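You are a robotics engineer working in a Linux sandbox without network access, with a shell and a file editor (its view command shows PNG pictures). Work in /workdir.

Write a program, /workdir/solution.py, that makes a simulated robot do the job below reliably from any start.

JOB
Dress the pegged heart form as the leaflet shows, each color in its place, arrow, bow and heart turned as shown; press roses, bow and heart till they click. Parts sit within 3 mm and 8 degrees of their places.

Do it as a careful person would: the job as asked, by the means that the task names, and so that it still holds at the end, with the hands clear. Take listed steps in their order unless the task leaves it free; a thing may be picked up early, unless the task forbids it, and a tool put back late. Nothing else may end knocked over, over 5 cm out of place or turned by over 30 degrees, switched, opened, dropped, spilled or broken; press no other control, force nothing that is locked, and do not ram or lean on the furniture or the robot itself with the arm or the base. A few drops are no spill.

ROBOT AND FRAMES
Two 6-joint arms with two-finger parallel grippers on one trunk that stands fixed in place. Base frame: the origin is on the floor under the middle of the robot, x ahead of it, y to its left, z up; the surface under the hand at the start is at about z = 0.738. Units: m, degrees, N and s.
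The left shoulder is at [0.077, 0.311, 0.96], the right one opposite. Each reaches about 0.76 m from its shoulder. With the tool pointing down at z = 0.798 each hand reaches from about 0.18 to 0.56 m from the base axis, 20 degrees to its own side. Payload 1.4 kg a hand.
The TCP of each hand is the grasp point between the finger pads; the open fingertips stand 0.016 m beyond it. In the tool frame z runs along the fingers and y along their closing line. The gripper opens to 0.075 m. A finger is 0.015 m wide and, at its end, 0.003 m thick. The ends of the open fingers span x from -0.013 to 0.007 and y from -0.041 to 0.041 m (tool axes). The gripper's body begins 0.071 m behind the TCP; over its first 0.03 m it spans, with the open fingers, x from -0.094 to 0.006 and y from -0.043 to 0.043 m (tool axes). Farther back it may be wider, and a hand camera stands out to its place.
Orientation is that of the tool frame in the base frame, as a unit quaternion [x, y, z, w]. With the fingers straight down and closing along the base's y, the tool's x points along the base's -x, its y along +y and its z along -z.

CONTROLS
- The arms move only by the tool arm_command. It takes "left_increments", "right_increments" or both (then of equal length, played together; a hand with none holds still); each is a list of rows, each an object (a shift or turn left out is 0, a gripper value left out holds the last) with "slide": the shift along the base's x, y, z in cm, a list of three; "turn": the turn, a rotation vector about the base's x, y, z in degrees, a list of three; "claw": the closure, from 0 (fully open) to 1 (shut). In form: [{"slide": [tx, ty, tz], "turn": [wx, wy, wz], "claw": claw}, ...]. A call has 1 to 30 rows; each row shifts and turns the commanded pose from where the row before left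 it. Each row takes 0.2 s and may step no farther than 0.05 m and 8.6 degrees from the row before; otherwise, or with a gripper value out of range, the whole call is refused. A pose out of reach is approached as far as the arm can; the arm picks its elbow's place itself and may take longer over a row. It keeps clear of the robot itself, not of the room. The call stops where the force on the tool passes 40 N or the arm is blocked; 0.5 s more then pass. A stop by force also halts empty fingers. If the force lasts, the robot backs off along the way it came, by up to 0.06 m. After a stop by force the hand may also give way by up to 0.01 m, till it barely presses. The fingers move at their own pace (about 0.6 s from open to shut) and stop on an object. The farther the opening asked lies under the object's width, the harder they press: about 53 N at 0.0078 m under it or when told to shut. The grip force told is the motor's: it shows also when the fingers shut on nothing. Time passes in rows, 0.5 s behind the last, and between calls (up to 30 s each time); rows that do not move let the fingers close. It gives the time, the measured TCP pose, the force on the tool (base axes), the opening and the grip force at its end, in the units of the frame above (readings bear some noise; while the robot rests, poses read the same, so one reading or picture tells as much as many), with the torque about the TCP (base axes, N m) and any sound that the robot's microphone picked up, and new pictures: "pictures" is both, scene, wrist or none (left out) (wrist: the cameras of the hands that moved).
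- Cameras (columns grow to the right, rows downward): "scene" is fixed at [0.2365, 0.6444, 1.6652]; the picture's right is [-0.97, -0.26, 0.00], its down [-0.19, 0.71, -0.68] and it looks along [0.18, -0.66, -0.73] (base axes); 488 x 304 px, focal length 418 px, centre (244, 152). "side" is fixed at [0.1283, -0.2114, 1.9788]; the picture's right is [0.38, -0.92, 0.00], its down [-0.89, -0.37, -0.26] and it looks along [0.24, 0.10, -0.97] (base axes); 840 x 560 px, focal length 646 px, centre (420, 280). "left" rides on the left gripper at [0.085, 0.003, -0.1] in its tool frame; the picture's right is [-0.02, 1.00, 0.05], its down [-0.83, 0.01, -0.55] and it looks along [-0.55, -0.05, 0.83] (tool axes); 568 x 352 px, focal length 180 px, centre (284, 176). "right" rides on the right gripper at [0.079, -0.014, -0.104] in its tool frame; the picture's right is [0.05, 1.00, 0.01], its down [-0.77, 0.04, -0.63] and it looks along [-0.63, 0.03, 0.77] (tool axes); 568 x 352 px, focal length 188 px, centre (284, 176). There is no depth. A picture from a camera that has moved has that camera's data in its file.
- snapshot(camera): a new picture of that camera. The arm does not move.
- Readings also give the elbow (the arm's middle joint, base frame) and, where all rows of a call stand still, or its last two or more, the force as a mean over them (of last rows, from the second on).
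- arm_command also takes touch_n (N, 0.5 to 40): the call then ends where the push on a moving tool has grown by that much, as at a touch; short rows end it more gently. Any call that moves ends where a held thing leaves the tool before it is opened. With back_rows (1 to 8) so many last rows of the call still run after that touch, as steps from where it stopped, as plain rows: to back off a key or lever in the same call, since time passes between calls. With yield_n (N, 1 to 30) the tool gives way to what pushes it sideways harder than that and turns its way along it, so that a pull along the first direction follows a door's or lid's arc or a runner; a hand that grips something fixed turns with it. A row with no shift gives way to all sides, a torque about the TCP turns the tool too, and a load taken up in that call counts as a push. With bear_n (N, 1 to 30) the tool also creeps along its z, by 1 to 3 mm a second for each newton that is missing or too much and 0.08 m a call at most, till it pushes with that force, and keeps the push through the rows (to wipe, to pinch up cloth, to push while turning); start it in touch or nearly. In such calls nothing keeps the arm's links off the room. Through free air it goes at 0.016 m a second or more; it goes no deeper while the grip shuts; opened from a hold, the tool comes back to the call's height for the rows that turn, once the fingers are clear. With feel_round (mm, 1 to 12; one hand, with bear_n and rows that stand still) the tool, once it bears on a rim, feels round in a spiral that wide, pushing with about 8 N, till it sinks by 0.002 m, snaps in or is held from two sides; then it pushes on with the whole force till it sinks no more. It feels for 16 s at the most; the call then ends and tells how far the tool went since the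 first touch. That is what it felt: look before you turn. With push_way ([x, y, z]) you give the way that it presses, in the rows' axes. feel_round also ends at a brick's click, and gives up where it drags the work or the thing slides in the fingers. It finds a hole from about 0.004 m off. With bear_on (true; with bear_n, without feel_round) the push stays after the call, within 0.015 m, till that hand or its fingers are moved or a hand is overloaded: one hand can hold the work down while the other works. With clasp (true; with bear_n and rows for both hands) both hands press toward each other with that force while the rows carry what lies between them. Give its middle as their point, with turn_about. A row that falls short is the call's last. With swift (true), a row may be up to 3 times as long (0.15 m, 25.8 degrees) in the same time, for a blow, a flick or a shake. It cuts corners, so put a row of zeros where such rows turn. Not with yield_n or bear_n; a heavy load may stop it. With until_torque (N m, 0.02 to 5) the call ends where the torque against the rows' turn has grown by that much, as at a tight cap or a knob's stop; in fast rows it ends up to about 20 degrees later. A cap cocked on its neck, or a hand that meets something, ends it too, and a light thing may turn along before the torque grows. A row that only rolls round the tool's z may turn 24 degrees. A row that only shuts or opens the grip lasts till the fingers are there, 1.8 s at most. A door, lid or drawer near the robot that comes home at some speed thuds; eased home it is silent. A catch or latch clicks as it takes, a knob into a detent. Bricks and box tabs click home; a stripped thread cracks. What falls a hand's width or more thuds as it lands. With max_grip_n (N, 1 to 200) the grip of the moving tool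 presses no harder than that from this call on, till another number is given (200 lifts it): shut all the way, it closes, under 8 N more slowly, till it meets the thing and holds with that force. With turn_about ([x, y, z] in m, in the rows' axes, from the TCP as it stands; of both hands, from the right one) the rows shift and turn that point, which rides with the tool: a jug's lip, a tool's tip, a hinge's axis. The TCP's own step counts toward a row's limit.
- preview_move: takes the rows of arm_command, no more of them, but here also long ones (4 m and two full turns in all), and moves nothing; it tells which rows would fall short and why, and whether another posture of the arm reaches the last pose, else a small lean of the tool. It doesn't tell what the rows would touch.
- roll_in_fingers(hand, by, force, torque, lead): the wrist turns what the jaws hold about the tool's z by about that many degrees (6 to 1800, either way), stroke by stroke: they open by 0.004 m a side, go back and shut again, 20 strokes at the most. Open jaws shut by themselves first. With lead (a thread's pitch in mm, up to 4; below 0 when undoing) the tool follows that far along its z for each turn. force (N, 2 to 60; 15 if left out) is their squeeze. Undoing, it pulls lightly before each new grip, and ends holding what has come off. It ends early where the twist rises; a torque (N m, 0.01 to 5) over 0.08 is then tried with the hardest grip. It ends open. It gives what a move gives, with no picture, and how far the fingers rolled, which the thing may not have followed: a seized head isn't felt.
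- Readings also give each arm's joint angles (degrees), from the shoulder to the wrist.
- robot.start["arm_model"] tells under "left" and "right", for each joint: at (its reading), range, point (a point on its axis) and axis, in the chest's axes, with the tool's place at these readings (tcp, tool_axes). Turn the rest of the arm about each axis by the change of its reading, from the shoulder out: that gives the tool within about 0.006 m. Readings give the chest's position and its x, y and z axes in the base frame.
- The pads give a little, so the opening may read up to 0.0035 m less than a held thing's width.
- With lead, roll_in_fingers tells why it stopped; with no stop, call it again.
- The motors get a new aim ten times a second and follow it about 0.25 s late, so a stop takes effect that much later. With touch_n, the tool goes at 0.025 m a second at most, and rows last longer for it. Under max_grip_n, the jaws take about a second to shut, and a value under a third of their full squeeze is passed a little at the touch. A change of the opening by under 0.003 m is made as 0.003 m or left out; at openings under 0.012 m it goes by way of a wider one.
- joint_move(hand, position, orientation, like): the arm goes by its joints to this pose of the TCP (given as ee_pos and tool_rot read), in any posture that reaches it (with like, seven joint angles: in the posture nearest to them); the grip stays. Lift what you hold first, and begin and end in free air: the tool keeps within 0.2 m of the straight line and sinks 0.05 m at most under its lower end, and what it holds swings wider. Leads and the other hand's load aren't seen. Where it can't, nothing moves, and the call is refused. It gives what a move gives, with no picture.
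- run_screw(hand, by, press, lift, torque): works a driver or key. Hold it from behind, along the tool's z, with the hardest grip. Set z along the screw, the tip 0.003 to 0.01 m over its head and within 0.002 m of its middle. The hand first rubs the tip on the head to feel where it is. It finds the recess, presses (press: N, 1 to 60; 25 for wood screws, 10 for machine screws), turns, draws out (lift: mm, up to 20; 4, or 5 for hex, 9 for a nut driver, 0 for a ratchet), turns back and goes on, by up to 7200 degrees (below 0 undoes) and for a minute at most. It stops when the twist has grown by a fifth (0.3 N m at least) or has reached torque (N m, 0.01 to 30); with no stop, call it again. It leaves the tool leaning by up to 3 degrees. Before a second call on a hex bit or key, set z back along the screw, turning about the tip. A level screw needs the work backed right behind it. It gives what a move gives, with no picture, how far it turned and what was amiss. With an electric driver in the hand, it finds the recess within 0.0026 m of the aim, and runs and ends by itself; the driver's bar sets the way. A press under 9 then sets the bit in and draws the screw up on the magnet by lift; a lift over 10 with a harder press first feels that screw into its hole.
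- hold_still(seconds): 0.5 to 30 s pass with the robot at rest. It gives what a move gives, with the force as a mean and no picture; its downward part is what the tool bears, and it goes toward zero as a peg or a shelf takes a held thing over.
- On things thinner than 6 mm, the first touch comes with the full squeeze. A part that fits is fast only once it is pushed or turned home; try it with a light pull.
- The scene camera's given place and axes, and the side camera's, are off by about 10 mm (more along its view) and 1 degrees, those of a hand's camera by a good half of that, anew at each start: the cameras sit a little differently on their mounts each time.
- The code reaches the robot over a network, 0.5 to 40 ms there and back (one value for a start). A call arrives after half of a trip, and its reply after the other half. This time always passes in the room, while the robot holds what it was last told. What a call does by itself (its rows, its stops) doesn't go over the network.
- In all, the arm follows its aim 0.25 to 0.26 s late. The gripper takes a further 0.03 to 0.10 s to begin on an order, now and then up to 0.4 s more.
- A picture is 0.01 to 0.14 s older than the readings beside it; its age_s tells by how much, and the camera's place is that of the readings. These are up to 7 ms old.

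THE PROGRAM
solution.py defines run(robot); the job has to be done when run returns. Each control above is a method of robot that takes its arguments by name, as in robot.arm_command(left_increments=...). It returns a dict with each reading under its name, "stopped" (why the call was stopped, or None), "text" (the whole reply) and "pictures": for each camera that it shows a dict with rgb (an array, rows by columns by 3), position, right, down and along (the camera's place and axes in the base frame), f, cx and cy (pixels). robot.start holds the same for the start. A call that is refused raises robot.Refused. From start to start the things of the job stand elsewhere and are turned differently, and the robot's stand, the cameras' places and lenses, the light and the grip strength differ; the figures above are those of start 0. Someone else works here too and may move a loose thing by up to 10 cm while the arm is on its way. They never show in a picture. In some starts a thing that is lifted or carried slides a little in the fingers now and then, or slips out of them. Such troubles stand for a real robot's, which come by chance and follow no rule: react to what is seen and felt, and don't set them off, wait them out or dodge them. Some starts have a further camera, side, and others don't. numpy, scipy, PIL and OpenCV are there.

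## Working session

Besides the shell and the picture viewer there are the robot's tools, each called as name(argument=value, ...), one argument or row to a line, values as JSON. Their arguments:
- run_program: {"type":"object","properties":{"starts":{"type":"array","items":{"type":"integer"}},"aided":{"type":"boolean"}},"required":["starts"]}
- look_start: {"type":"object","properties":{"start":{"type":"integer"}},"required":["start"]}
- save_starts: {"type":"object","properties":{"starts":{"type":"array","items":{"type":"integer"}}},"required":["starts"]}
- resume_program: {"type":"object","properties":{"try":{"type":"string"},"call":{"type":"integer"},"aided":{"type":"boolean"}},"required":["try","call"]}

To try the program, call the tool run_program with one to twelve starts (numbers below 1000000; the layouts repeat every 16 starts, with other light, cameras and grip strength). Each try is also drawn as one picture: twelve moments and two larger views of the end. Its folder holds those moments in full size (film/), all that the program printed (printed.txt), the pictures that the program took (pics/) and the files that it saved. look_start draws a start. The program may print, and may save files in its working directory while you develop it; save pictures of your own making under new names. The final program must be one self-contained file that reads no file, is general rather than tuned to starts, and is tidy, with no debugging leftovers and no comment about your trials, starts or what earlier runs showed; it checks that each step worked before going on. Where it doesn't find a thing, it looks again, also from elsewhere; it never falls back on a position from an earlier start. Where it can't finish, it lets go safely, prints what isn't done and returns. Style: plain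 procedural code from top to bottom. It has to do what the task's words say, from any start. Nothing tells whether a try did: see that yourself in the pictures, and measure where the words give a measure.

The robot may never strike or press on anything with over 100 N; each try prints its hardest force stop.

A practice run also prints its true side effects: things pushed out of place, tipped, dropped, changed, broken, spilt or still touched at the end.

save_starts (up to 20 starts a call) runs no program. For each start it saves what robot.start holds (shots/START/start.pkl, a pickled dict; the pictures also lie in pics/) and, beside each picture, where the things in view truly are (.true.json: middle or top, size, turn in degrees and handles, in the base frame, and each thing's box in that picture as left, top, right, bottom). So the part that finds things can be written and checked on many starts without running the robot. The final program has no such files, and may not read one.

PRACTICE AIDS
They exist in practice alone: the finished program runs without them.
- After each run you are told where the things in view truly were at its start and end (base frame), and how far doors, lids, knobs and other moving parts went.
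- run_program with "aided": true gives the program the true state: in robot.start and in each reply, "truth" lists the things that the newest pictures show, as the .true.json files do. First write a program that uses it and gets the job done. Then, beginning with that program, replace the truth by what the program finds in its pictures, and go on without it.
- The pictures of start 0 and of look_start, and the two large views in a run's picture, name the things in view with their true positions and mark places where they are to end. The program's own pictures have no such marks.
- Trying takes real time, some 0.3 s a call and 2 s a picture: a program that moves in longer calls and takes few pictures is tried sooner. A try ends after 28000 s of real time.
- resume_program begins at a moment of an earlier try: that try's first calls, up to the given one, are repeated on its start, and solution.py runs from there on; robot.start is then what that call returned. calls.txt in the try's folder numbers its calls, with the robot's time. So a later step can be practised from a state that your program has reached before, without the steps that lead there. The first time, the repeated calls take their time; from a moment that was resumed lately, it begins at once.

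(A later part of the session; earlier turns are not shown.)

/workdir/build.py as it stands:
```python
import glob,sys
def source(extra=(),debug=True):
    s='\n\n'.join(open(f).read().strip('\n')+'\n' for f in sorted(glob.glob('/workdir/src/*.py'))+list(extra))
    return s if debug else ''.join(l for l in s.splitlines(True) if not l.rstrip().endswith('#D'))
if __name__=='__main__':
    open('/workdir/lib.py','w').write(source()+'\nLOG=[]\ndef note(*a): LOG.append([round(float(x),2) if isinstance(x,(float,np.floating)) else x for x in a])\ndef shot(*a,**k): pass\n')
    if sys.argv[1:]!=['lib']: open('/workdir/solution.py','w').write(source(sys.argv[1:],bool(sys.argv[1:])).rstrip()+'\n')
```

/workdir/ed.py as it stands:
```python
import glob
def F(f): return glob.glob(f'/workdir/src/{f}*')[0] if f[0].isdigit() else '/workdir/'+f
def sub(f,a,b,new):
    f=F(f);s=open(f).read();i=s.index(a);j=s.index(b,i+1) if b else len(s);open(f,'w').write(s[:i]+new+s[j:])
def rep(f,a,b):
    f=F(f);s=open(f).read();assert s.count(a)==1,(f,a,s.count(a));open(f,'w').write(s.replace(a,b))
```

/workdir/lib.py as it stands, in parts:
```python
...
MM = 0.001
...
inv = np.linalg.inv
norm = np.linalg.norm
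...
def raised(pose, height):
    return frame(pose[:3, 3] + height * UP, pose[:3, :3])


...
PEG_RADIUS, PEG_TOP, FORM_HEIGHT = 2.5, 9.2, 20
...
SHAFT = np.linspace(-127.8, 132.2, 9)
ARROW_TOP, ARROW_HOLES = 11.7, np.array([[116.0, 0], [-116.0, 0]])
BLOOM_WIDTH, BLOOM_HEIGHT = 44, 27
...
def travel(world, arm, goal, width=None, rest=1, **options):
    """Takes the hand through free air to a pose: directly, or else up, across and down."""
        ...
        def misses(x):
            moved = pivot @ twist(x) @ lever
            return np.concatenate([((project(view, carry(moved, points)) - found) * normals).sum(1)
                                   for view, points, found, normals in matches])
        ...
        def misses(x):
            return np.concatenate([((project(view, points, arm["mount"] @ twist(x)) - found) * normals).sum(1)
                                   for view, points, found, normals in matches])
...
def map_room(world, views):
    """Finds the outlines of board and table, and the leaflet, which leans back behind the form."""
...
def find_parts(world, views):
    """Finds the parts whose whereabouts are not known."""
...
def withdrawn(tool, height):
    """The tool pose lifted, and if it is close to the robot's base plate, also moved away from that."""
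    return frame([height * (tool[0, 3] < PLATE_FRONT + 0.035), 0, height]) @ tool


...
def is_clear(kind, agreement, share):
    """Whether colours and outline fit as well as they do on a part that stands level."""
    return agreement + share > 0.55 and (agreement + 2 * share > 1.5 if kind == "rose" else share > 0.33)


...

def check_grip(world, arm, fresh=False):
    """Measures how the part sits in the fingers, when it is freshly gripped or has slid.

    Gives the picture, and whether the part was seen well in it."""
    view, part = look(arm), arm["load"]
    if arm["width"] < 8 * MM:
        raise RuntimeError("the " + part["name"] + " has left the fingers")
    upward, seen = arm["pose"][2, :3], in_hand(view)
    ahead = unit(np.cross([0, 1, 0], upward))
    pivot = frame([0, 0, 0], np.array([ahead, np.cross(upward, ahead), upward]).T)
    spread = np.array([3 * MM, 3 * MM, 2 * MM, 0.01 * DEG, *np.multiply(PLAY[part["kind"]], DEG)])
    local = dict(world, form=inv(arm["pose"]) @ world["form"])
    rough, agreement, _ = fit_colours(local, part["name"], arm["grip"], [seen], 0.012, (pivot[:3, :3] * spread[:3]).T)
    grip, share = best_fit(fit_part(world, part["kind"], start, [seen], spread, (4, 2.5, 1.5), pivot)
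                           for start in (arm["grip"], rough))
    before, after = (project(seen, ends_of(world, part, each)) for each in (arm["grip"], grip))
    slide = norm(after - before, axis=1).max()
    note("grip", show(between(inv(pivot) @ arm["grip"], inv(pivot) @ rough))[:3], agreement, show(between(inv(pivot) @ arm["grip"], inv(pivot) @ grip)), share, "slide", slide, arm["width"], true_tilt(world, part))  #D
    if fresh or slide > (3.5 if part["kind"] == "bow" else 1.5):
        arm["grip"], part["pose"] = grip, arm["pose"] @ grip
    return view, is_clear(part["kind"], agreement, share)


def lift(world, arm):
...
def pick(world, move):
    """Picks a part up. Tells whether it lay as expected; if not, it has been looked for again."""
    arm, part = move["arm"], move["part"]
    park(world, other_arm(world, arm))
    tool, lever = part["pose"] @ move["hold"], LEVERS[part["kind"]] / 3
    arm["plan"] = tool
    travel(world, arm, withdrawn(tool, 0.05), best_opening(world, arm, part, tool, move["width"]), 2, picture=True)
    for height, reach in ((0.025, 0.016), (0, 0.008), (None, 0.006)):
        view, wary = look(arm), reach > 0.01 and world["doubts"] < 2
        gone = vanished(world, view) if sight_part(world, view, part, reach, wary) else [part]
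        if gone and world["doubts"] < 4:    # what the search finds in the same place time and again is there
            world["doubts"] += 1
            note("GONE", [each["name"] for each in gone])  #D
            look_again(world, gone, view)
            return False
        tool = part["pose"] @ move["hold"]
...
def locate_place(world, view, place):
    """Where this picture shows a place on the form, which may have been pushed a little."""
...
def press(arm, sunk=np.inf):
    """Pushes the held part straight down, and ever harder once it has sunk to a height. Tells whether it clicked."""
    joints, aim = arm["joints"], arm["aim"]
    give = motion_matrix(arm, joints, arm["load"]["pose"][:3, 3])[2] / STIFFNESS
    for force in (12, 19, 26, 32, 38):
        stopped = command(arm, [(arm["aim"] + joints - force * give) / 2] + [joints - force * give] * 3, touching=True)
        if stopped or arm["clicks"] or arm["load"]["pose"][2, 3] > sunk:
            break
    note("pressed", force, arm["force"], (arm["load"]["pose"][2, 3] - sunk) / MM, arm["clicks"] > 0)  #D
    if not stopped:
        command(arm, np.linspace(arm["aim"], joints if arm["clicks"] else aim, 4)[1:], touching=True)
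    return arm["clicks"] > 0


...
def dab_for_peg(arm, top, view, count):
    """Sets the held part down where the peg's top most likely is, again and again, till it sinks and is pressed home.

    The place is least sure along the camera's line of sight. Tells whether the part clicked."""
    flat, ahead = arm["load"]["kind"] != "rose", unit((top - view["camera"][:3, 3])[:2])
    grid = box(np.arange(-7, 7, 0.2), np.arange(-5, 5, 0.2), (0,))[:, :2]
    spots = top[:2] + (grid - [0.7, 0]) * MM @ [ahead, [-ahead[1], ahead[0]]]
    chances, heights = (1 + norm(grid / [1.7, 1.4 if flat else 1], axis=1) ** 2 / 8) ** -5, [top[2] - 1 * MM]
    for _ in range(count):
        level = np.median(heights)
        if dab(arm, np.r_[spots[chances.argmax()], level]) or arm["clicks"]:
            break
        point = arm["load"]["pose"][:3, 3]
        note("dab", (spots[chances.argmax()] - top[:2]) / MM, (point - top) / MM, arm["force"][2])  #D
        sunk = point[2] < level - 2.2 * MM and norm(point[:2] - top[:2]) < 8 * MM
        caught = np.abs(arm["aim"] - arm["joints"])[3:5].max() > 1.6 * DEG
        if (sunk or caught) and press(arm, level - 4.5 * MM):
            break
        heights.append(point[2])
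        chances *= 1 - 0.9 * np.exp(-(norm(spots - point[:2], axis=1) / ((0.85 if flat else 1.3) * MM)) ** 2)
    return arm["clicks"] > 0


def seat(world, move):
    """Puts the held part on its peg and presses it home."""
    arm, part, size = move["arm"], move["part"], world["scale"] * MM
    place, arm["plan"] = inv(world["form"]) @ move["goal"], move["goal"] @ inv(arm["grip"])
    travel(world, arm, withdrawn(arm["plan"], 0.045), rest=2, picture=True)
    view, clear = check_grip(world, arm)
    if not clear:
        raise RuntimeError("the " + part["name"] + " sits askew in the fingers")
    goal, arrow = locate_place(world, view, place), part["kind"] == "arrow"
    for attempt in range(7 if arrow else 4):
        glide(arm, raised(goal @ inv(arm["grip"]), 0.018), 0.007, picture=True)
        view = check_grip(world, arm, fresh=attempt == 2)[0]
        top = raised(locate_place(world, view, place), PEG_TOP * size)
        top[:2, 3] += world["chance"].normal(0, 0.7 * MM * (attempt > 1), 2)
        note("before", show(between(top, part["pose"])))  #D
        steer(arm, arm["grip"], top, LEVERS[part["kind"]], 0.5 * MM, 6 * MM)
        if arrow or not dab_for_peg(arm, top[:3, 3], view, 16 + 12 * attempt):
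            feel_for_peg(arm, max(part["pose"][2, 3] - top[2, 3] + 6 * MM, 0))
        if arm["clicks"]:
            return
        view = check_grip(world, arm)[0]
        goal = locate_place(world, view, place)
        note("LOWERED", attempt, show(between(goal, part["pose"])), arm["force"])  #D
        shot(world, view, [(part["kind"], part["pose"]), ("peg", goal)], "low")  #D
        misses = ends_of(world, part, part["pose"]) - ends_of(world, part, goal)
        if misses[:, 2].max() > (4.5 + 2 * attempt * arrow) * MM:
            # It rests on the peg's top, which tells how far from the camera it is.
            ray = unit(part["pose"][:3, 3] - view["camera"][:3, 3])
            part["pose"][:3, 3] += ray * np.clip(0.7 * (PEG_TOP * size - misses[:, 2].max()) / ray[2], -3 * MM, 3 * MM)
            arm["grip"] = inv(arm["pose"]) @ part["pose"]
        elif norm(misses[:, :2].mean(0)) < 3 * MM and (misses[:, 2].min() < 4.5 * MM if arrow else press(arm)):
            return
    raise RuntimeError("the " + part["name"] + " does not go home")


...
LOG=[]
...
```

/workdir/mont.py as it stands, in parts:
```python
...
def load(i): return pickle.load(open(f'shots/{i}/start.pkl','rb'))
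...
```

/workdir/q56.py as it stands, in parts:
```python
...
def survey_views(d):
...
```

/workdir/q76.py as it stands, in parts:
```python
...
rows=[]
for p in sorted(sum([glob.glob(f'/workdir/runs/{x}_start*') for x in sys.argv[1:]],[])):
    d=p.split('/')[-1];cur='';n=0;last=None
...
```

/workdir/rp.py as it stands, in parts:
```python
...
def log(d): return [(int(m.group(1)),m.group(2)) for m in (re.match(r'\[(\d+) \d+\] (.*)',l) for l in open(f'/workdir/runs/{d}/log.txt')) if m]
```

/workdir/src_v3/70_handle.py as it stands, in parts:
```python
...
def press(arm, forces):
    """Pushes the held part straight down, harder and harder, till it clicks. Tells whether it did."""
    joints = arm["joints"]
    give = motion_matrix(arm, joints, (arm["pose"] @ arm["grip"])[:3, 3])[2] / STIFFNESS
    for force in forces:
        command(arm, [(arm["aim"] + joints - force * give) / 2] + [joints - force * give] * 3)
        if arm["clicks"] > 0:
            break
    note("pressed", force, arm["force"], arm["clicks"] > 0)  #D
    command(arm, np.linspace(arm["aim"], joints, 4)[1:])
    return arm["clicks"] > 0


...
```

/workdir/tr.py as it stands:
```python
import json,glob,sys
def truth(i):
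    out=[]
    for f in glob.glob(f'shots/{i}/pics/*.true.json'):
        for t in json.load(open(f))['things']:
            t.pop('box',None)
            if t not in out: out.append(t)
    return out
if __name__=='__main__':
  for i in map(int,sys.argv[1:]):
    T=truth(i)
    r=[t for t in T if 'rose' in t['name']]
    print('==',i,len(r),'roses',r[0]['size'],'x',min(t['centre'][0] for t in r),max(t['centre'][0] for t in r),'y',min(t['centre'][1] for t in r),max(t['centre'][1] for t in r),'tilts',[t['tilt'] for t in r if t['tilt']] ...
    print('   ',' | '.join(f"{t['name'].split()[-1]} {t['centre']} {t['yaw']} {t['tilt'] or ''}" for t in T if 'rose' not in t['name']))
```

```bash
cd /workdir && cat > e40.py <<'E'
from ed import *
rep('15','ARROW_TOP, ARROW_HOLES = 11.7, np.array([[116.0, 0], [-116.0, 0]])','ARROW_TOP, ARROW_PEG_TOP, ARROW_HOLES = 11.7, 6.7, np.array([[116.0, 0], [-116.0, 0]])')
rep('70','''def check_grip(world, arm, fresh=False):
    """Measures how the part sits in the fingers, when it is freshly gripped or has slid.

    Gives the picture, and whether the part was seen well in it."""''','''def check_grip(world, arm, fresh=False, level=False):
    """Measures how the part sits in the fingers, when it is freshly gripped or has slid, and gives the picture.

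    It is a mishap if the part is gone, or is not level where it has to be."""''')
rep('70','''    if fresh or slide > (3.5 if part["kind"] == "bow" else 1.5):
        arm["grip"], part["pose"] = grip, arm["pose"] @ grip
    return view, is_clear(part["kind"], agreement, share)''','''    if fresh or slide > (3.5 if part["kind"] == "bow" else 1.5):
        arm["grip"], part["pose"] = grip, arm["pose"] @ grip
    if level and not is_clear(part["kind"], agreement, share):
        raise RuntimeError("the " + part["name"] + " sits askew in the fingers")
    return view''')
rep('70','''    """Pushes the held part straight down, and ever harder once it has sunk to a height. Tells whether it clicked."""
    joints, aim = arm["joints"], arm["aim"]''','''    """Pushes the held part straight down till it clicks, and ever harder once it has sunk to a height.

    Tells whether it has clicked or borne the whole force."""
    joints, aim, forces = arm["joints"], arm["aim"], (12, 19, 26, 32, 38)''')
rep('70','for force in (12, 19, 26, 32, 38):','for force in forces:')
rep('70','''joints if arm["clicks"] else aim, 4)[1:], touching=True)
    return arm["clicks"] > 0''','''joints if arm["clicks"] else aim, 4)[1:], touching=True)
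    return arm["clicks"] > 0 or force == forces[-1]''')
rep('70','(grid - [0.7, 0])','(grid - [1.1 if flat else 0.7, 0])')
rep('70','''    arm, part, size = move["arm"], move["part"], world["scale"] * MM
    place, arm["plan"] = inv(world["form"]) @ move["goal"], move["goal"] @ inv(arm["grip"])
    travel(world, arm, withdrawn(arm["plan"], 0.045), rest=2, picture=True)
    view, clear = check_grip(world, arm)
    if not clear:
        raise RuntimeError("the " + part["name"] + " sits askew in the fingers")
    goal, arrow = locate_place(world, view, place), part["kind"] == "arrow"
''','''    arm, part = move["arm"], move["part"]
    peg_top = (ARROW_PEG_TOP if part["kind"] == "heart" else PEG_TOP) * world["scale"] * MM
    place, arm["plan"] = inv(world["form"]) @ move["goal"], move["goal"] @ inv(arm["grip"])
    travel(world, arm, withdrawn(arm["plan"], 0.045), rest=2, picture=True)
    goal, arrow = locate_place(world, check_grip(world, arm, level=True), place), part["kind"] == "arrow"
''')
rep('70','''        view = check_grip(world, arm, fresh=attempt == 2)[0]
        top = raised(locate_place(world, view, place), PEG_TOP * size)''','''        view = check_grip(world, arm, fresh=attempt == 2, level=attempt > 0)
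        top = raised(locate_place(world, view, place), peg_top)''')
rep('70','view = check_grip(world, arm)[0]','view = check_grip(world, arm)')
rep('70','0.7 * (PEG_TOP * size - misses','0.7 * (peg_top - misses')
rep('70','''        elif norm(misses[:, :2].mean(0)) < 3 * MM and (misses[:, 2].min() < 4.5 * MM if arrow else press(arm)):
            return''','''        elif norm(misses[:, :2].mean(0)) < 3 * MM:
            if misses[:, 2].min() < 4.5 * MM if arrow else press(arm) and arm["clicks"]:
                return''')
E
PYTHONPATH=. python3 e40.py && grep -n "check_grip" src/*.py dev.py && python3 build.py dev.py && grep -h "LOWERED" runs/03[01]_*/log.txt | wc -l; cat > q77.py <<'E'
from rp import *
for p in sorted(sum([glob.glob(f'/workdir/runs/{x}_start*') for x in sys.argv[2:]],[])):
    d=p.split('/')[-1];cur=''
    for i,t in log(d):
        if t.startswith('====='): cur=t[6:16]
        elif t.startswith('LOWERED') and sys.argv[1] in cur: print(d,i,re.sub(' +',' ',t))
E
python3 q77.py heart 026 027 029 030 031; cat q60.py
```

```text
src/70_handle.py:42:def check_grip(world, arm, fresh=False, level=False):
src/70_handle.py:112:    check_grip(world, arm, fresh=True)
src/70_handle.py:202:    goal, arrow = locate_place(world, check_grip(world, arm, level=True), place), part["kind"] == "arrow"
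src/70_handle.py:205:        view = check_grip(world, arm, fresh=attempt == 2, level=attempt > 0)
src/70_handle.py:214:        view = check_grip(world, arm)
src/70_handle.py:241:    check_grip(world, arm)
48
029_start168 549 LOWERED 0 [-2.22 2.17 8.06 -0.26 0.75 0.32] [-1.3 0.3 5.4]
031_start1606 761 LOWERED 0 [-1.64 2.99 5.86 0.46 3.03 0.35] [0. 0.7 4.3]
031_start1608 513 LOWERED 0 [ 3.01 -2.15 1.36 -0.17 1.79 0.55] [-1.5 -1.4 3.9]
031_start1608 578 LOWERED 1 [-0.32 1.34 -2.49 -0.84 1.65 1.27] [-1. -0.9 2.2]
031_start1608 662 LOWERED 2 [-0.08 5.84 -2.64 0.65 1.17 3.07] [-1.2 -0.1 4.8]
031_start1608 740 LOWERED 3 [-0.72 -4.7 2.38 -2.24 0.43 -3.81] [-0.1 -0.6 4.6]
from q56 import *
from tr import truth
for d in sys.argv[1:]:
    w,V=survey_views(d);old=w['parts'];L=w['leaflet'];w['parts']=[];map_room(w,V);find_parts(w,V)
    out=[]
    for p in old:
        q=min([q for q in w['parts'] if q['name']==p['name']],key=lambda q:norm(q['pose'][:3,3]-p['pose'][:3,3]),default=None)
        if q is None or norm(q['pose'][:3,3]-p['pose'][:3,3])>.005 or abs(lean(q['pose'])-lean(p['pose']))>.1: out.append((p['name'],p['pose'][:2,3]*100,round(lean(p['pose'])/DEG),q and q['pose'][:2,3]*100,q and round(lean(q['pose'])/DEG)))
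    print(d,len(old),len(w['parts']),round(norm(L[:3,3]-w['leaflet'][:3,3])/MM),[round(lean(q['pose'])/DEG) for q in w['parts'] if lean(q['pose'])>.2],out,flush=True)
```

```bash
cd /workdir && python3 build.py dev.py && (timeout 560 python3 q60.py $(ls runs | grep -E '^030_' ) > o1.txt 2>&1 & timeout 560 python3 q60.py $(ls runs | grep -E '^(029|031)_' ) > o2.txt 2>&1; wait); cat o1.txt o2.txt
```

```text
030_start321 14 14 0 [] []
030_start323 14 14 0 [180] []
030_start324 14 14 0 [62] [('red rose', array([61.63,  7.76]), 0, array([61.92,  5.67]), 62)]
030_start326 14 14 0 [] []
030_start328 14 14 0 [] []
030_start329 14 14 0 [] []
030_start330 14 14 0 [] []
030_start331 14 14 0 [180] []
030_start332 14 14 0 [180] []
030_start333 14 14 0 [180, 180] []
030_start334 14 14 0 [] []
030_start335 14 14 0 [] []
029_start160 14 14 0 [] []
029_start162 14 14 0 [] []
029_start164 14 14 0 [] []
029_start165 14 14 0 [] []
029_start167 14 14 0 [] []
029_start168 14 14 0 [] []
031_start1601 14 14 0 [] []
031_start1603 14 14 0 [180] []
031_start1606 14 14 0 [] []
031_start1607 14 14 0 [] []
031_start1608 14 14 0 [] []
031_start1610 14 14 0 [] []
031_start1611 14 14 0 [180] []
031_start1612 14 14 0 [180] []
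031_start1613 14 14 0 [180, 180] []
031_start1614 14 14 0 [] []
031_start1615 14 14 0 [] []
031_start334 14 14 0 [] []
```

```bash
cd /workdir && cat src/55_find* && cat q56.py
```

```text
# ---------------------------------------------------------------- searching the table

CELL, CORNER, CELLS = 2.5 * MM, np.array([-0.05, -1.05]), (420, 760)


def top_view(views, names, height):
    """Maps of materials on a level plane, blended from all pictures; steep and near ones count most."""
    sums = np.zeros((len(names) + 1, *CELLS[::-1]), np.float32)
    for view in views:
        size = view["free"].shape[::-1]
        lens = np.array([[view["f"], 0, view["centre"][0]], [0, view["f"], view["centre"][1]], [0, 0, 1]])
        warp = lens @ inv(view["camera"])[:3] @ [[CELL, 0, CORNER[0]], [0, CELL, CORNER[1]], [0, 0, height], [0, 0, 1]]
        steep = -unit(rays(view, np.dstack(np.meshgrid(*np.linspace(0, size, 30).T))))[..., 2]
        worth = (steep - 0.3).clip(0) ** 2 / (view["camera"][2, 3] - height)
        weight = view["free"] * cv2.resize(np.float32(worth), size)
        sums += [cv2.warpPerspective(image, warp, CELLS, flags=cv2.INTER_LINEAR | cv2.WARP_INVERSE_MAP)
                 for image in [weight] + [weight * material(view, name) for name in names]]
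    return sums[1:] / (sums[0] + 0.01)


def footprint(outlines, corner=CORNER, cells=CELLS, margin=0.0):
    """Mask of convex outlines, seen from above."""
    mask = np.ones(cells[::-1], np.uint8)
    for outline in outlines:
        cv2.fillConvexPoly(mask, cv2.convexHull(np.int32(np.round((outline[:, :2] - corner) / CELL * 8))), 0, shift=3)
    return cv2.distanceTransform(mask, cv2.DIST_L2, 3) <= margin / CELL


def match_outline(image, outlines, yaws, gap, rim):
    """For each cell, how much more the image shows inside a shape than in a rim round it, and at which yaw."""
    half = int((norm(np.vstack(outlines)[:, :2], axis=1).max() + gap + rim) / CELL) + 1
    scores, turns = np.full(image.shape, -1.0, np.float32), np.zeros(image.shape)
    for yaw in yaws:
        inside, near, far = (footprint([outline @ spin(2, yaw).T for outline in outlines], -half * CELL,
                                       (2 * half + 1,) * 2, margin) for margin in (0, gap, gap + rim))
        score = cv2.filter2D(image, -1, np.float32(inside / inside.sum() - (far ^ near) / (far ^ near).sum()))
        turns[score > scores] = yaw
        scores = np.maximum(score, scores)
    return scores, turns


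def peaks(scores, turns, count, apart):
    """The best matches that lie apart from each other: score and pose on the floor."""
    for _ in range(count):
        _, score, _, cell = cv2.minMaxLoc(scores)
        yield score, frame([*(CORNER + np.array(cell) * CELL), 0], spin(2, turns[cell[::-1]]))
        cv2.circle(scores, cell, int(apart / CELL), -1, -1)


def form_footprint(world, margin):
    return footprint([carry(world["form"], BAND * world["scale"] * MM)], margin=margin)


def region_round_form(world, image):
    """The convex outline of the area that a map shows round the form."""
    area, form = cv2.morphologyEx(np.uint8(image > 0.5), cv2.MORPH_OPEN, np.ones((5, 5))), form_footprint(world, 0)
    labels = cv2.connectedComponents(cv2.dilate(area | form, np.ones((15, 15))))[1]
    cells = np.argwhere(area * (labels == labels[form][0]))[:, ::-1]
    return cv2.convexHull(np.float32(cells * CELL + CORNER))[:, 0]


def map_room(world, views):
    """Finds the outlines of board and table, and the leaflet, which leans back behind the form."""
    board, ground = top_view(views, ["board"], world["board"])[0], top_view(views, ["ground"], world["table"])[0]
    world["board outline"] = cv2.boxPoints(cv2.minAreaRect(region_round_form(world, board)))
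    world["table outline"] = region_round_form(world, ground)
    foot, yaws = box((-LEAFLET_WIDTH / 2, LEAFLET_WIDTH / 2), (0, 0.03), (0,)), np.arange(-40, 41, 2) * DEG
    scores, turns = match_outline(np.where(form_footprint(world, 0.015), 0, 1 - ground), [foot],
                                  heading(world["form"]) + yaws, 0, 0.02)
    scores *= footprint([carry(world["form"], box((-0.3, 0.3), (0.1, 0.4), (0,)))])
    world["leaflet"] = raised(next(peaks(scores, turns, 1, 0))[1], world["table"])
    middle = world["leaflet"] @ frame([0, 0, 0], spin(0, -LEAFLET_LEAN)) @ frame([0, 0.09, LEAFLET_HEIGHT / 2])
    world["furniture"] = [block(middle, [LEAFLET_WIDTH / 2 + 0.015, 0.1, LEAFLET_HEIGHT / 2])]


def ground_height(world, point):
    probe = np.r_[point[:2], world["board"] + MM, 0][None]
    if gaps_to(blocks_of("form", world["form"], world["scale"]), probe).min() < 0:
        return world["form"][2, 3]
    return world["board" if depth_in(world["board outline"], point) > 0 else "table"]


def resting(world, kind, point, rotation):
    """The pose of a part that touches the ground, with its middle, or a rose with its bloom, over a point."""
    if kind == "arrow":
        return arrow_at_rest(world, frame(point, spin(2, heading(rotation))))
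    lowest = min((corners @ rotation[2]).min() for _, corners in pieces_of(world, kind))
    foot = point - rotation[:, 2] * MIDDLES[kind] * world["scale"] * MM
    return frame([*foot[:2], ground_height(world, point) - lowest], rotation)


def arrow_at_rest(world, pose):
    """Sinks the arrow till its middle is lowest; across the board's edge it comes to lie aslant."""
    outline = np.vstack([corners for _, corners in pieces_of(world, "arrow")[:-2]]) * [1, 1, 0]
    heights = [ground_height(world, point) for point in carry(pose, outline)]
    slope_x, slope_y, height = linprog(UP, -(outline + UP), np.negative(heights), bounds=(None, None)).x
    return frame([*pose[:2, 3], height], pose[:3, :3] @ rotation_of([slope_y, -slope_x, 0]))


def best_views(views, point, count):
    """The nearest pictures that show a point freely."""
    def distance(view):
        return norm(view["camera"][:3, 3] - point)
    around = layers(circle(0.02, count=6), 0) + point
    views = [view for view in views if sample(view["free"], project(view, around)[:, None]).mean() > 0.8]
    views.sort(key=distance)
    return [view for view in views[:count] if distance(view) < distance(views[0]) + 0.22]


def settle_rose(world, name, point, views):
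    """Tells from pictures how the rose near a point lies: upright, on its bloom, or on its side."""
    def tried(point, yaw, tilt, reach):
        pose = resting(world, "rose", point, spin(2, yaw * DEG) @ spin(1, tilt * DEG))
        pose, _, gain = fit_colours(world, name, pose, views, reach)
        score = gain / (0.8 * BLOOM_WIDTH * size) ** 2 - ROSE_TILTS[tilt]
        score -= 0.3 * (tilt == 0 and lacks_socket(world, views, pose))
        return dict(score=score, yaw=yaw, tilt=tilt, pose=pose, point=carry(pose, UP * BLOOM_HEIGHT * size))

    def best(ways):
        return max(ways, key=lambda way: way["score"])
    size = world["scale"] * MM
    rough = [best(tried(point, yaw, tilt, 0.015) for yaw in (range(0, 360, 45) if tilt % 180 else [0]))
             for tilt in ROSE_TILTS]
    fine = [best(tried(way["point"], way["yaw"] + turn, way["tilt"], 0.003)
                 for turn in (range(-24, 25, 8) if way["tilt"] % 180 else [0]))
            for way in rough if way["score"] > best(rough)["score"] - 0.15]
    note("rose", [(w["tilt"], round(w["score"], 2)) for w in rough + fine])  #D
    return best(fine)["pose"]


def candidates(world, views, name, count):
    """Poses at which the pictures show one of so many loose parts that look like this one, the surest first."""
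    kind, size = name.split()[-1], world["scale"] * MM
    views = [hidden_by(world, view, world["parts"], 1) for view in views]
    if kind == "rose":
        images = [top_view(views, [MATERIALS[name], "socket"], world["board"] + height * size) for height in (6, 22)]
        images = [np.maximum(bloom, socket * ramp(cv2.blur(bloom, (15, 15)), 0.15, 0.35)) for bloom, socket in images]
        scores, turns = np.max([match_outline(image, [layers(circle(18), 0) * size], [0], 0.008, 0.01)
                                for image in images], 0)
    else:
        shown, step = {"arrow": ("white", 2), "bow": ("teal", 10), "heart": ("scarlet", 10)}[kind]
        scores, turns = match_outline(top_view(views, [shown], world["board"] + 9 * size)[0],
                                      [corners for _, corners in pieces_of(world, kind)],
                                      np.arange(0, 180 if kind == "arrow" else 360, step) * DEG, 0.003, 0.01)
    taken = [carry(part["pose"], corners) for part in world["parts"] for _, corners in pieces_of(world, part["kind"])]
    taken.append(carry(world["leaflet"], box((-LEAFLET_WIDTH / 2, LEAFLET_WIDTH / 2), (0.005, 0.5), (0,))))
    scores *= (footprint([world["table outline"]], margin=0.01) & footprint([world["board outline"]], margin=0.3)
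               & ~footprint(taken, margin=0.005))
    found = [dict(kind=kind, pose=resting(world, kind, pose[:3, 3], pose[:3, :3]))
             for score, pose in peaks(scores, turns, 12 if kind == "rose" else 3, 0.034) if score > 0.25]
    for guess in found:
        pose = guess["pose"]
        seen = best_views(views, middle_of(world, name, pose), 6)
        if kind == "rose":
            rivals = [other for other in found[:count] if other is not guess]
            seen = [hidden_by(world, view, rivals, 0) for view in seen]
            pose = settle_rose(world, name, pose[:3, 3], seen)
        else:
            starts = [pose @ frame([0, 0, 0], spin(2, turn * DEG))
                      for turn in range(0, 360, 180 if kind == "arrow" else 30)]
            pose, _ = best_fit(fit_part(world, kind, start, seen, LYING[kind], (6, 4, 2, 1.5)) for start in starts)
            pose = resting(world, kind, pose[:3, 3], spin(2, heading(pose)))
        agreement = fit_colours(world, name, pose, seen, 0.003)[1]
        note("found", name, pose[:3, 3] * 100, round(heading(pose) / DEG), round(lean(pose) / DEG), agreement)  #D
        others, core = part_blocks(world, world["parts"]), np.r_[middle_of(world, name, pose), 5 * MM][None]
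        if agreement > 0.1 and not (kind == "rose" and others and gaps_to(others, core).min() < 0):
            yield pose


def pinkness(world, views, pose):
    """The share of a pale bloom that is pink."""
    bloom = carry(pose, pieces_of(world, "rose")[1][1])
    masks = [(view, cover(view, [bloom]) * view["free"])
             for view in best_views(views, middle_of(world, "rose", pose), 5)]
    return np.median([(material(view, "pink") * mask).sum() / (1 + (material(view, "pale") * mask).sum())
                      for view, mask in masks])


def loose_parts(world):
    return [part for part in world["parts"] if "place" not in part]


def forget(world, parts):
    world["parts"] = [part for part in world["parts"] if not any(part is each for each in parts)]


def lacking(world, name):
    return sum(step[0] == name for step in STEPS) - sum(part["name"] == name for part in world["parts"])


def find_parts(world, views):
    """Finds the parts whose whereabouts are not known."""
    for names in (["arrow"], ["bow"], ["heart"], ["red rose"], ["cream rose", "pink rose"]):
        poses = candidates(world, views, names[0], sum(lacking(world, name) for name in names))
        while any(lacking(world, name) for name in names) and (pose := next(poses, None)) is not None:
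            name = names[int(len(names) > 1 and pinkness(world, views, pose) > 0.3)]
            len(names) > 1 and note("pinkness", pinkness(world, views, pose))  #D
            if lacking(world, name):
                world["parts"].append({"name": name, "kind": name.split()[-1], "pose": pose, "seen close": False})


def look_again(world, parts, *views):
    """Searches for these parts anew, in given pictures and in new ones from close by where the first of them was."""
    point = middle_of(world, parts[0]["name"], parts[0]["pose"])
    near = nearest_arm(world, point)
    views = [*views, *study(world, near, point, 0.02, 4), *study(world, other_arm(world, near), point, 0.02, 2)]
    forget(world, parts)
    known = len(world["parts"])
    find_parts(world, views)
    for part in world["parts"][known:]:
        part["seen close"] = norm(part["pose"][:3, 3] - point) < 0.06


def find_form_again(world, views):
    """Corrects the form's pose, in case that it was moved."""
    size = world["scale"] * MM
    leaves = [layers(circle(1) * [14, 7] @ spin(2, slant * DEG)[:2, :2].T + [x, y], 0) * size for x, y, slant in LEAVES]
    scores, turns = match_outline(top_view(views, ["socket"], world["form"][2, 3])[0], leaves,
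                                  heading(world["form"]) + np.arange(-45, 46, 1.5) * DEG, 0.003, 0.006)
    scores *= footprint([world["form"][None, :3, 3]], margin=0.15)
    score, pose = next(peaks(scores, turns, 1, 0))
    change = between(world["form"], pose)
    note("form again", score, show(change))  #D
    if score > 0.15 and (norm(change[:2]) > 5 * MM or abs(change[5]) > 2 * DEG):
        move_form(world, pose)


def move_form(world, pose):
    """Notes that the form, with all that is on it, has slid over the board to a pose."""
    world["form"] = nudged(world["form"], between(world["form"], pose) * [1, 1, 0, 0, 0, 1])
    for part in world["parts"]:
        if "place" in part:
            part["pose"] = world["form"] @ part["place"]


def arrow_on_form(world, view, part, goal):
    """The pose of the arrow over its place; at either end it may lie on the peg's top."""
    view, spread = unhidden(world, view, part), np.array([0.3 * MM, 3 * MM, 4 * MM, 0.5 * DEG, 2 * DEG, 1.5 * DEG])
    starts = [goal @ frame(UP * (head + tail) / 2 * MM, spin(1, (tail - head) / norm(ARROW_RUN)))
              for head, tail in itertools.product((0, PEG_TOP), repeat=2)]
    return best_fit(fit_part(world, "arrow", start, [view], spread, (5, 3, 2, 1.5)) for start in starts)[0]


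def arrow_miss(world, view, part):
    """How far the picture shows the worse end of the mounted arrow from its seat."""
    parts = [dict(kind="arrow", pose=part["pose"]) if each is part else each for each in world["parts"]]
    goal = fit_work(dict(world, parts=parts), view, world["form"], part["pose"])[0] @ part["place"]
    pose = arrow_on_form(world, view, part, goal)
    return norm(ends_of(world, part, pose) - ends_of(world, part, goal), axis=1).max()


def is_astray(world, views, part):
    """Whether the pictures show that a mounted part is not in its place, or the arrow not down on both its pegs."""
    arrow, middle = part["kind"] == "arrow", middle_of(world, part["name"], part["pose"])
    views = best_views(views, middle, 4) or views * (arrow and len(views) == 1)
    misses = [arrow_miss(world, view, part) if arrow else 0 for view in views]
    _, agreement, area = fit_colours(world, part["name"], part["pose"], views, 0.006)
    note("mounted", part["name"], len(views), np.array(misses) / MM, agreement)  #D
    return area != 0 and (agreement < -0.1 or np.median(misses) > 5 * MM)


def take_stock(world):
    """Looks over the whole table and finds the form and all loose parts anew."""
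    views = survey(world)
    find_form_again(world, views)
    forget(world, loose_parts(world))
    forget(world, [part for part in world["parts"] if is_astray(world, views, part)])
    find_parts(world, views)
from rp import *
import os
def survey_views(d):
    ws=sorted(int(f.split('/w')[-1][:-4]) for f in glob.glob(f'/workdir/runs/{d}/w*.pkl'));w=pickle.load(open(f'/workdir/runs/{d}/w{ws[0]}.pkl','rb'));V=[]
    for i,(n,k,r) in enumerate(calls(d)):
        if i>ws[0]: break
        for h,a in w['arms'].items():
            if 'text' in r and (h+'_increments' in k or k.get('hand')==h):
                if h in r['pictures']: r['pictures'][h]['rgb']=cv2.imdecode(r['pictures'][h]['rgb'],1)
                take_readings(a,r)
                if a['picture']: V.append(look(a))
    return w,V
if __name__=='__main__':
  for d in sys.argv[1:]:
    w,V=survey_views(d);B=w['board outline'];c=B.mean(0)
    P=np.vstack([np.linspace(a,b,30)+unit((a+b)/2-c)*0.04 for a,b in zip(B,np.roll(B,1,0)) if norm(a-b)<.5]);P=layers(P[P[:,0]>.25],w['table'])[:,None]
    print(d[4:].replace('start',''),end=' ')
    for h in w['arms']:
        C=np.vstack([sample(v['rgb'],project(v,P))[sample(v['free'],project(v,P))>.9] for v in V if v['hand']==h]);raw=np.median(C,0);C=C*w['arms'][h]['balance']/BOARD_COLOUR+.05
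        print(np.median(np.log([C[:,0]/C[:,1],C[:,2]/C[:,1],C.mean(1)]),1),raw.max(),end=' ')
    print(round(cv2.contourArea(w['table outline']),2),flush=True)
```

```bash
cd /workdir && cat src/50_parts*; cat > q78.py <<'E'
from q56 import *
import lib
d='030_start324'
w,V=survey_views(d);old=w['parts'];w['parts']=[];map_room(w,V);lib.LOG.clear();find_parts(w,V)
for l in lib.LOG[:12]: print(l)
E
python3 q78.py; grep -n "^\[.*\] \(rose\|found\)" runs/030_start324/log.txt | head -10 | cut -c1-200
```

```text
# ---------------------------------------------------------------- finding the parts

FLAT = np.array([8 * MM, 8 * MM, 0.3 * MM, 0.1 * DEG, 0.1 * DEG, 10 * DEG])
LYING = {"rose": FLAT, "heart": FLAT, "bow": FLAT, "arrow": FLAT + [0, 0, 0.5 * MM, 0, 0.3 * DEG, 0]}
LEVERS = {"rose": 0.0, "heart": 0.02, "bow": 0.02, "arrow": 0.116}    # how far out a part's heading matters


def pieces_of(world, kind):
    return [(name, corners * world["scale"] * MM) for name, corners in SHAPES[kind]]


def middle_of(world, name, pose):
    return carry(pose, np.vstack([corners for _, corners in pieces_of(world, name.split()[-1])]).mean(0))


def in_hand(view):
    """The view as seen from the tool frame."""
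    return dict(view, camera=inv(view["tool"]) @ view["camera"])


def outline_of(view, pieces, pose, kind):
    """A part's outline; that of a bloom counts for little, as its petals are uneven."""
    return [(name, points, normals * (0.15 if (kind, name) == ("rose", "pale") else 1))
            for name, points, normals in silhouette(view, pieces, pose)]


def fit_part(world, kind, pose, views, spread, reaches, pivot=None):
    """Lays a part's outline on pictures. Gives its pose, and the share of the outline that fits."""
    pieces = pieces_of(world, kind)
    pose, _, fitting, tried = fit_edges(views, lambda view, placed: outline_of(view, pieces, placed, kind), pose,
                                        pose if pivot is None else pivot, spread, reaches)
    return pose, fitting / tried


def best_fit(fits):
    return max(fits, key=lambda fit: fit[1])


def overlay(world, view, name, pose, reach):
    """Slides a part's colours over a picture. Gives the best shift (pixels), the area that agrees there less that
    which doesn't, the area in view, and the whole area."""
    eye = view["camera"][:3, 3]
    pieces = [({"dark green": 2, "dark": 3}.get(edge, 1), carry(pose, corners))
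              for edge, corners in pieces_of(world, name.split()[-1])]
    pixels = np.clip(project(view, np.vstack([corners for _, corners in pieces])), -100, 800)
    low, size = np.floor(pixels.min(0)), np.int32(np.ptp(pixels, axis=0)) + 2
    labels = np.zeros(size[::-1], np.uint8)
    for label, corners in sorted(pieces, key=lambda piece: (piece[0] == 3, -norm(piece[1].mean(0) - eye))):
        hull = cv2.convexHull(np.int32(np.round(np.clip(project(view, corners) - low, -2000, 2000) * 8)))
        cv2.fillConvexPoly(labels, hull, label, shift=3)
    way = middle_of(world, name, pose) - eye
    reach = int(np.ceil(reach * view["f"] / norm(way)))
    window = np.dstack(np.meshgrid(*(np.arange(-reach, length + reach) for length in size))) + low
    free = sample(view["free"], window)
    colour, socket, ground = (material(view, shown, window) for shown in (MATERIALS[name], "socket", "ground"))
    if name in ("pink rose", "cream rose"):    # in the shade, petals look like the form's band
        band = sample(np.float32(cover(view, [carry(world["form"], BAND * world["scale"] * MM)], 6)), window)
        colour = np.maximum(colour, material(view, "warm", window) * (1 - 0.55 * band))
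    gains = sum(cv2.matchTemplate(agreement * free, np.float32(labels == label), cv2.TM_CCORR)
                for label, agreement in ((1, 2 * colour - 1 - socket), (2, 3 * socket - ground), (3, 6 - 16 * colour)))
    areas = np.array([gains.max(), free[reach:-reach, reach:-reach][labels > 0].sum(), (labels > 0).sum()])
    shift = np.argwhere(gains >= areas[0] - 0.02 * areas[1]).mean(0)[::-1] - reach
    return shift, *(areas * (way @ view["camera"][:3, 2]) ** 3 / norm(way) / view["f"] ** 2)


def fit_colours(world, name, pose, views, reach, ways=np.diag([0.05, 0.05, 0])):
    """Shifts a part along three ways, each as long as it is likely, till its colours lie on the pictures.

    Gives its pose, how well they agree (from -1 to 1), and the mean area by which they do."""
    middle, matches = middle_of(world, name, pose), []
    for view in views:
        shift, gain, seen, whole = overlay(world, view, name, pose, reach)
        if seen > 0.2 * whole > 0:
            matches.append((view, project(view, middle) + shift, gain, seen))
    if not matches:
        return pose, -1.0, 0.0

    def misses(x):
        return np.concatenate([(project(view, middle + x @ ways) - pixel) * max(gain / seen, 0.1)
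                               for view, pixel, gain, seen in matches])
    change = robust_step(misses, np.zeros(3), np.ones(3), 1.0)[0]
    gain, seen = np.mean([match[2:] for match in matches], 0)
    return frame(pose[:3, 3] + change @ ways, pose[:3, :3]), gain / seen, gain


def lacks_socket(world, views, pose):
    """Whether pictures from the side show no socket under a bloom, so that the rose can't be lying so."""
    socket, bloom = (carry(pose, corners) for _, corners in pieces_of(world, "rose"))
    views = [view for view in views if abs(unit(view["camera"][:3, 3] - pose[:3, 3]) @ pose[:3, 2]) < 0.66]
    due = sum((view["free"] * cover(view, [socket]) * ~cover(view, [bloom, bloom - 4 * MM * pose[:3, 2]])).sum()
              for view in views)
    shown = sum((view["free"] * cover(view, [socket], 3) * material(view, "socket")).sum() for view in views)
    return shown < 0.1 * due - 10


def hidden_by(world, view, parts, margin=2):
    """The view with these parts masked out."""
    pieces = [carry(part["pose"], corners) for part in parts for _, corners in pieces_of(world, part["kind"])]
    return dict(view, free=view["free"] * ~cover(view, pieces, margin))


def ends_of(world, part, pose):
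    return carry(pose, np.array([[-1, 0, 0], [1, 0, 0]]) * LEVERS[part["kind"]] * world["scale"])


def unhidden(world, view, part):
    """The view without the parts that stand in front of this one, or that look like it."""
    def distance(each):
        return norm(each["pose"][:2, 3] - view["camera"][:2, 3])
    return hidden_by(world, view, [each for each in world["parts"] if each is not part and each["kind"] != "arrow" and (
        distance(each) < distance(part) or MATERIALS[each["name"]] == MATERIALS[part["name"]])], 1)


def fit_work(world, view, pose, pivot):
    """Lays the form, with its bare pegs and the parts that are on it, on a picture."""
    mounted, size = [part for part in world["parts"] if "place" in part], world["scale"] * MM
    pieces = [("dark green", layers(circle(PEG_RADIUS - 0.1, peg, 10), 0, 8.2) * size) for peg in PEGS]
    pieces += [("bloom" if (part["kind"], name) == ("rose", "pale") else name, carry(part["place"], corners))
               for part in mounted for name, corners in pieces_of(world, part["kind"])]

    def edges(view, placed):
        free = np.float32(~cover(view, [carry(placed, corners) for _, corners in pieces], 3))
        outlines = [outline for outline in silhouette(view, pieces, placed, 3.0) if outline[0] != "bloom"]
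        for name, points, normals in form_outline(view, placed, world["scale"]):
            seen = sample(free, project(view, carry(placed, points))[:, None])[:, 0] > 0.9
            outlines.append((name, points[seen], normals[seen]))
        return outlines
    view = hidden_by(world, view, [part for part in world["parts"] if "place" not in part], 4)
    pose, _, fitting, tried = fit_edges([view], edges, pose, pivot, np.repeat([4 * MM, 0.7 * DEG], 3), (7, 4, 2, 1.5))
    return pose, fitting / max(tried, 50)

['found', 'arrow', array([ 31.03, -48.5 ,  74.27]), 177, 0, 0.82]
['found', 'bow', array([ 48.35, -61.85,  73.4 ]), -33, 0, 0.39]
['found', 'heart', array([ 25.73, -42.56,  74.27]), -55, 0, 0.64]
['rose', [(0, np.float64(1.11)), (30, np.float64(0.77)), (62, np.float64(0.74)), (98, np.float64(0.48)), (148, np.float64(0.49)), (180, np.float64(0.52)), (0, np.float64(1.07))]]
['found', 'red rose', array([30.72, 18.25, 74.27]), 0, 0, 0.85]
['rose', [(0, np.float64(1.13)), (30, np.float64(0.82)), (62, np.float64(0.82)), (98, np.float64(0.5)), (148, np.float64(0.53)), (180, np.float64(0.56)), (0, np.float64(1.12))]]
['found', 'red rose', array([31.98,  9.75, 74.27]), 0, 0, 0.89]
['rose', [(0, np.float64(0.19)), (30, np.float64(0.22)), (62, np.float64(0.24)), (98, np.float64(0.15)), (148, np.float64(0.24)), (180, np.float64(0.06)), (0, np.float64(0.21)), (30, np.float64(0.24)), (62, np.float64(0.26)), (98, np.float64(0.17)), (148, np.float64(0.21))]]
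['found', 'red rose', array([61.92,  5.67, 74.36]), 98, 62, 0.38]
['rose', [(0, np.float64(1.15)), (30, np.float64(0.76)), (62, np.float64(0.79)), (98, np.float64(0.49)), (148, np.float64(0.51)), (180, np.float64(0.49)), (0, np.float64(1.16))]]
['found', 'cream rose', array([36.83,  0.63, 74.27]), 0, 0, 0.99]
['pinkness', 0.0]
1:[90 167] found arrow [ 31.03 -48.5   74.27] 177 0 0.8232
2:[90 167] found bow [ 48.35 -61.85  73.4 ] -33 0 0.2849
3:[90 167] found heart [ 25.73 -42.56  74.27] -55 0 0.6379
4:[90 167] rose [(0, np.float64(1.11)), (30, np.float64(0.77)), (62, np.float64(0.74)), (98, np.float64(0.48)), (148, np.float64(0.49)), (180, np.float64(0.52)), (0, np.float64(1.07))]
5:[90 167] found red rose [30.72 18.25 74.27] 0 0 0.8535
6:[90 167] rose [(0, np.float64(1.13)), (30, np.float64(0.82)), (62, np.float64(0.82)), (98, np.float64(0.5)), (148, np.float64(0.53)), (180, np.float64(0.56)), (0, np.float64(1.12))]
7:[90 167] found red rose [31.98  9.75 74.27] 0 0 0.8924
8:[90 167] rose [(0, np.float64(0.27)), (30, np.float64(-0.01)), (62, np.float64(0.09)), (98, np.float64(-0.02)), (148, np.float64(0.1)), (180, np.float64(0.01)), (0, np.float64(0.28))]
9:[90 167] found red rose [61.63  7.76 73.4 ] 0 0 0.4476
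10:[90 167] rose [(0, np.float64(1.15)), (30, np.float64(0.76)), (62, np.float64(0.79)), (98, np.float64(0.49)), (148, np.float64(0.51)), (180, np.float64(0.49)), (0, np.float64(1.16))]
```

```bash
cd /workdir && cat tr.py | head -30; grep -n "=====\|GONE\|found red" runs/030_start324/log.txt | head -12 | cut -c1-160; python3 - <<'E'
import json,glob
for f in glob.glob('/workdir/shots/20/**/*scene*.true.json',recursive=True):
    t=json.load(open(f))
    for x in (t if isinstance(t,list) else t.get('things',t)):
        if 'rose' in str(x)[:60]: print(str(x)[:200])
E
```

```text
import json,glob,sys
def truth(i):
    out=[]
    for f in glob.glob(f'shots/{i}/pics/*.true.json'):
        for t in json.load(open(f))['things']:
            t.pop('box',None)
            if t not in out: out.append(t)
    return out
if __name__=='__main__':
  for i in map(int,sys.argv[1:]):
    T=truth(i)
    r=[t for t in T if 'rose' in t['name']]
    print('==',i,len(r),'roses',r[0]['size'],'x',min(t['centre'][0] for t in r),max(t['centre'][0] for t in r),'y',min(t['centre'][1] for t in r),max(t['centre'][1] for t in r),'tilts',[t['tilt'] for t in r if t['tilt']])
    print('   ',' | '.join(f"{t['name'].split()[-1]} {t['centre']} {t['yaw']} {t['tilt'] or ''}" for t in T if 'rose' not in t['name']))
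5:[90 167] found red rose [30.72 18.25 74.27] 0 0 0.8535
7:[90 167] found red rose [31.98  9.75 74.27] 0 0 0.8924
9:[90 167] found red rose [61.63  7.76 73.4 ] 0 0 0.4476
34:[90 167] ===== red rose [31.98  9.75] R tilt20>20 roll5>-31 =1.1
53:[111 234] ===== red rose [30.72 18.25] R tilt25>25 roll-1>-3 =0.9
72:[134 276] ===== red rose [61.63  7.76] L tilt35>35 roll-7>-10 =2.5
89:[154 316] ===== cream rose [39.51  8.9 ] R tilt25>25 roll-2>15 =1.0
106:[176 361] ===== cream rose [30.39  3.16] R tilt20>20 roll8>-53 =1.4
123:[192 394] ===== cream rose [36.83  0.63] L tilt30>30 roll-1>4 =1.0
141:[218 444] ===== cream rose [54.9  12.25] L tilt20>20 roll6>-77 =1.8
158:[234 476] ===== pink rose [44.18  2.53] R tilt20>20 roll6>54 =1.3
181:[259 531] ===== pink rose [52.85  5.68] R tilt30>30 roll9>76 =2.5
{'name': 'pop-on rose', 'centre': [0.298, 0.181, 0.763], 'size': [0.042, 0.042, 0.036], 'yaw': -164.0, 'tilt': 0, 'foot_top_z': [0.745, 0.78], 'box': [208, 106, 219, 116]}
{'name': 'pop-on rose', 'centre': [0.311, 0.098, 0.763], 'size': [0.042, 0.042, 0.036], 'yaw': -157.0, 'tilt': 0, 'foot_top_z': [0.745, 0.78], 'box': [215, 116, 227, 125]}
{'name': 'pop-on rose', 'centre': [0.606, 0.081, 0.754], 'size': [0.042, 0.042, 0.036], 'yaw': 179.0, 'tilt': 0, 'foot_top_z': [0.736, 0.772], 'box': [288, 111, 299, 121]}
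{'name': 'pop-on rose', 'centre': [0.295, 0.032, 0.763], 'size': [0.042, 0.042, 0.036], 'yaw': -16.0, 'tilt': 0, 'foot_top_z': [0.745, 0.78], 'box': [214, 125, 226, 135]}
{'name': 'pop-on rose', 'centre': [0.536, 0.125, 0.763], 'size': [0.042, 0.042, 0.036], 'yaw': -146.0, 'tilt': 0, 'foot_top_z': [0.745, 0.78], 'box': [269, 106, 280, 115]}
{'name': 'pop-on rose', 'centre': [0.358, 0.008, 0.763], 'size': [0.042, 0.042, 0.036], 'yaw': -175.0, 'tilt': 0, 'foot_top_z': [0.745, 0.78], 'box': [232, 126, 243, 137]}
{'name': 'pop-on rose', 'centre': [0.384, 0.089, 0.763], 'size': [0.042, 0.042, 0.036], 'yaw': -85.0, 'tilt': 0, 'foot_top_z': [0.745, 0.78], 'box': [234, 114, 246, 125]}
{'name': 'pop-on rose', 'centre': [0.516, 0.059, 0.763], 'size': [0.042, 0.042, 0.036], 'yaw': 162.0, 'tilt': 0, 'foot_top_z': [0.745, 0.78], 'box': [268, 114, 280, 125]}
{'name': 'pop-on rose', 'centre': [0.476, 0.11, 0.763], 'size': [0.042, 0.042, 0.036], 'yaw': 87.0, 'tilt': 0, 'foot_top_z': [0.745, 0.78], 'box': [255, 109, 266, 120]}
{'name': 'pop-on rose', 'centre': [0.583, 0.196, 0.754], 'size': [0.042, 0.042, 0.036], 'yaw': -26.0, 'tilt': 0, 'foot_top_z': [0.736, 0.772], 'box': [274, 98, 285, 108]}
{'name': 'pop-on rose', 'centre': [0.431, 0.026, 0.763], 'size': [0.042, 0.042, 0.036], 'yaw': 90.0, 'tilt': 0, 'foot_top_z': [0.745, 0.78], 'box': [249, 121, 261, 132]}
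```

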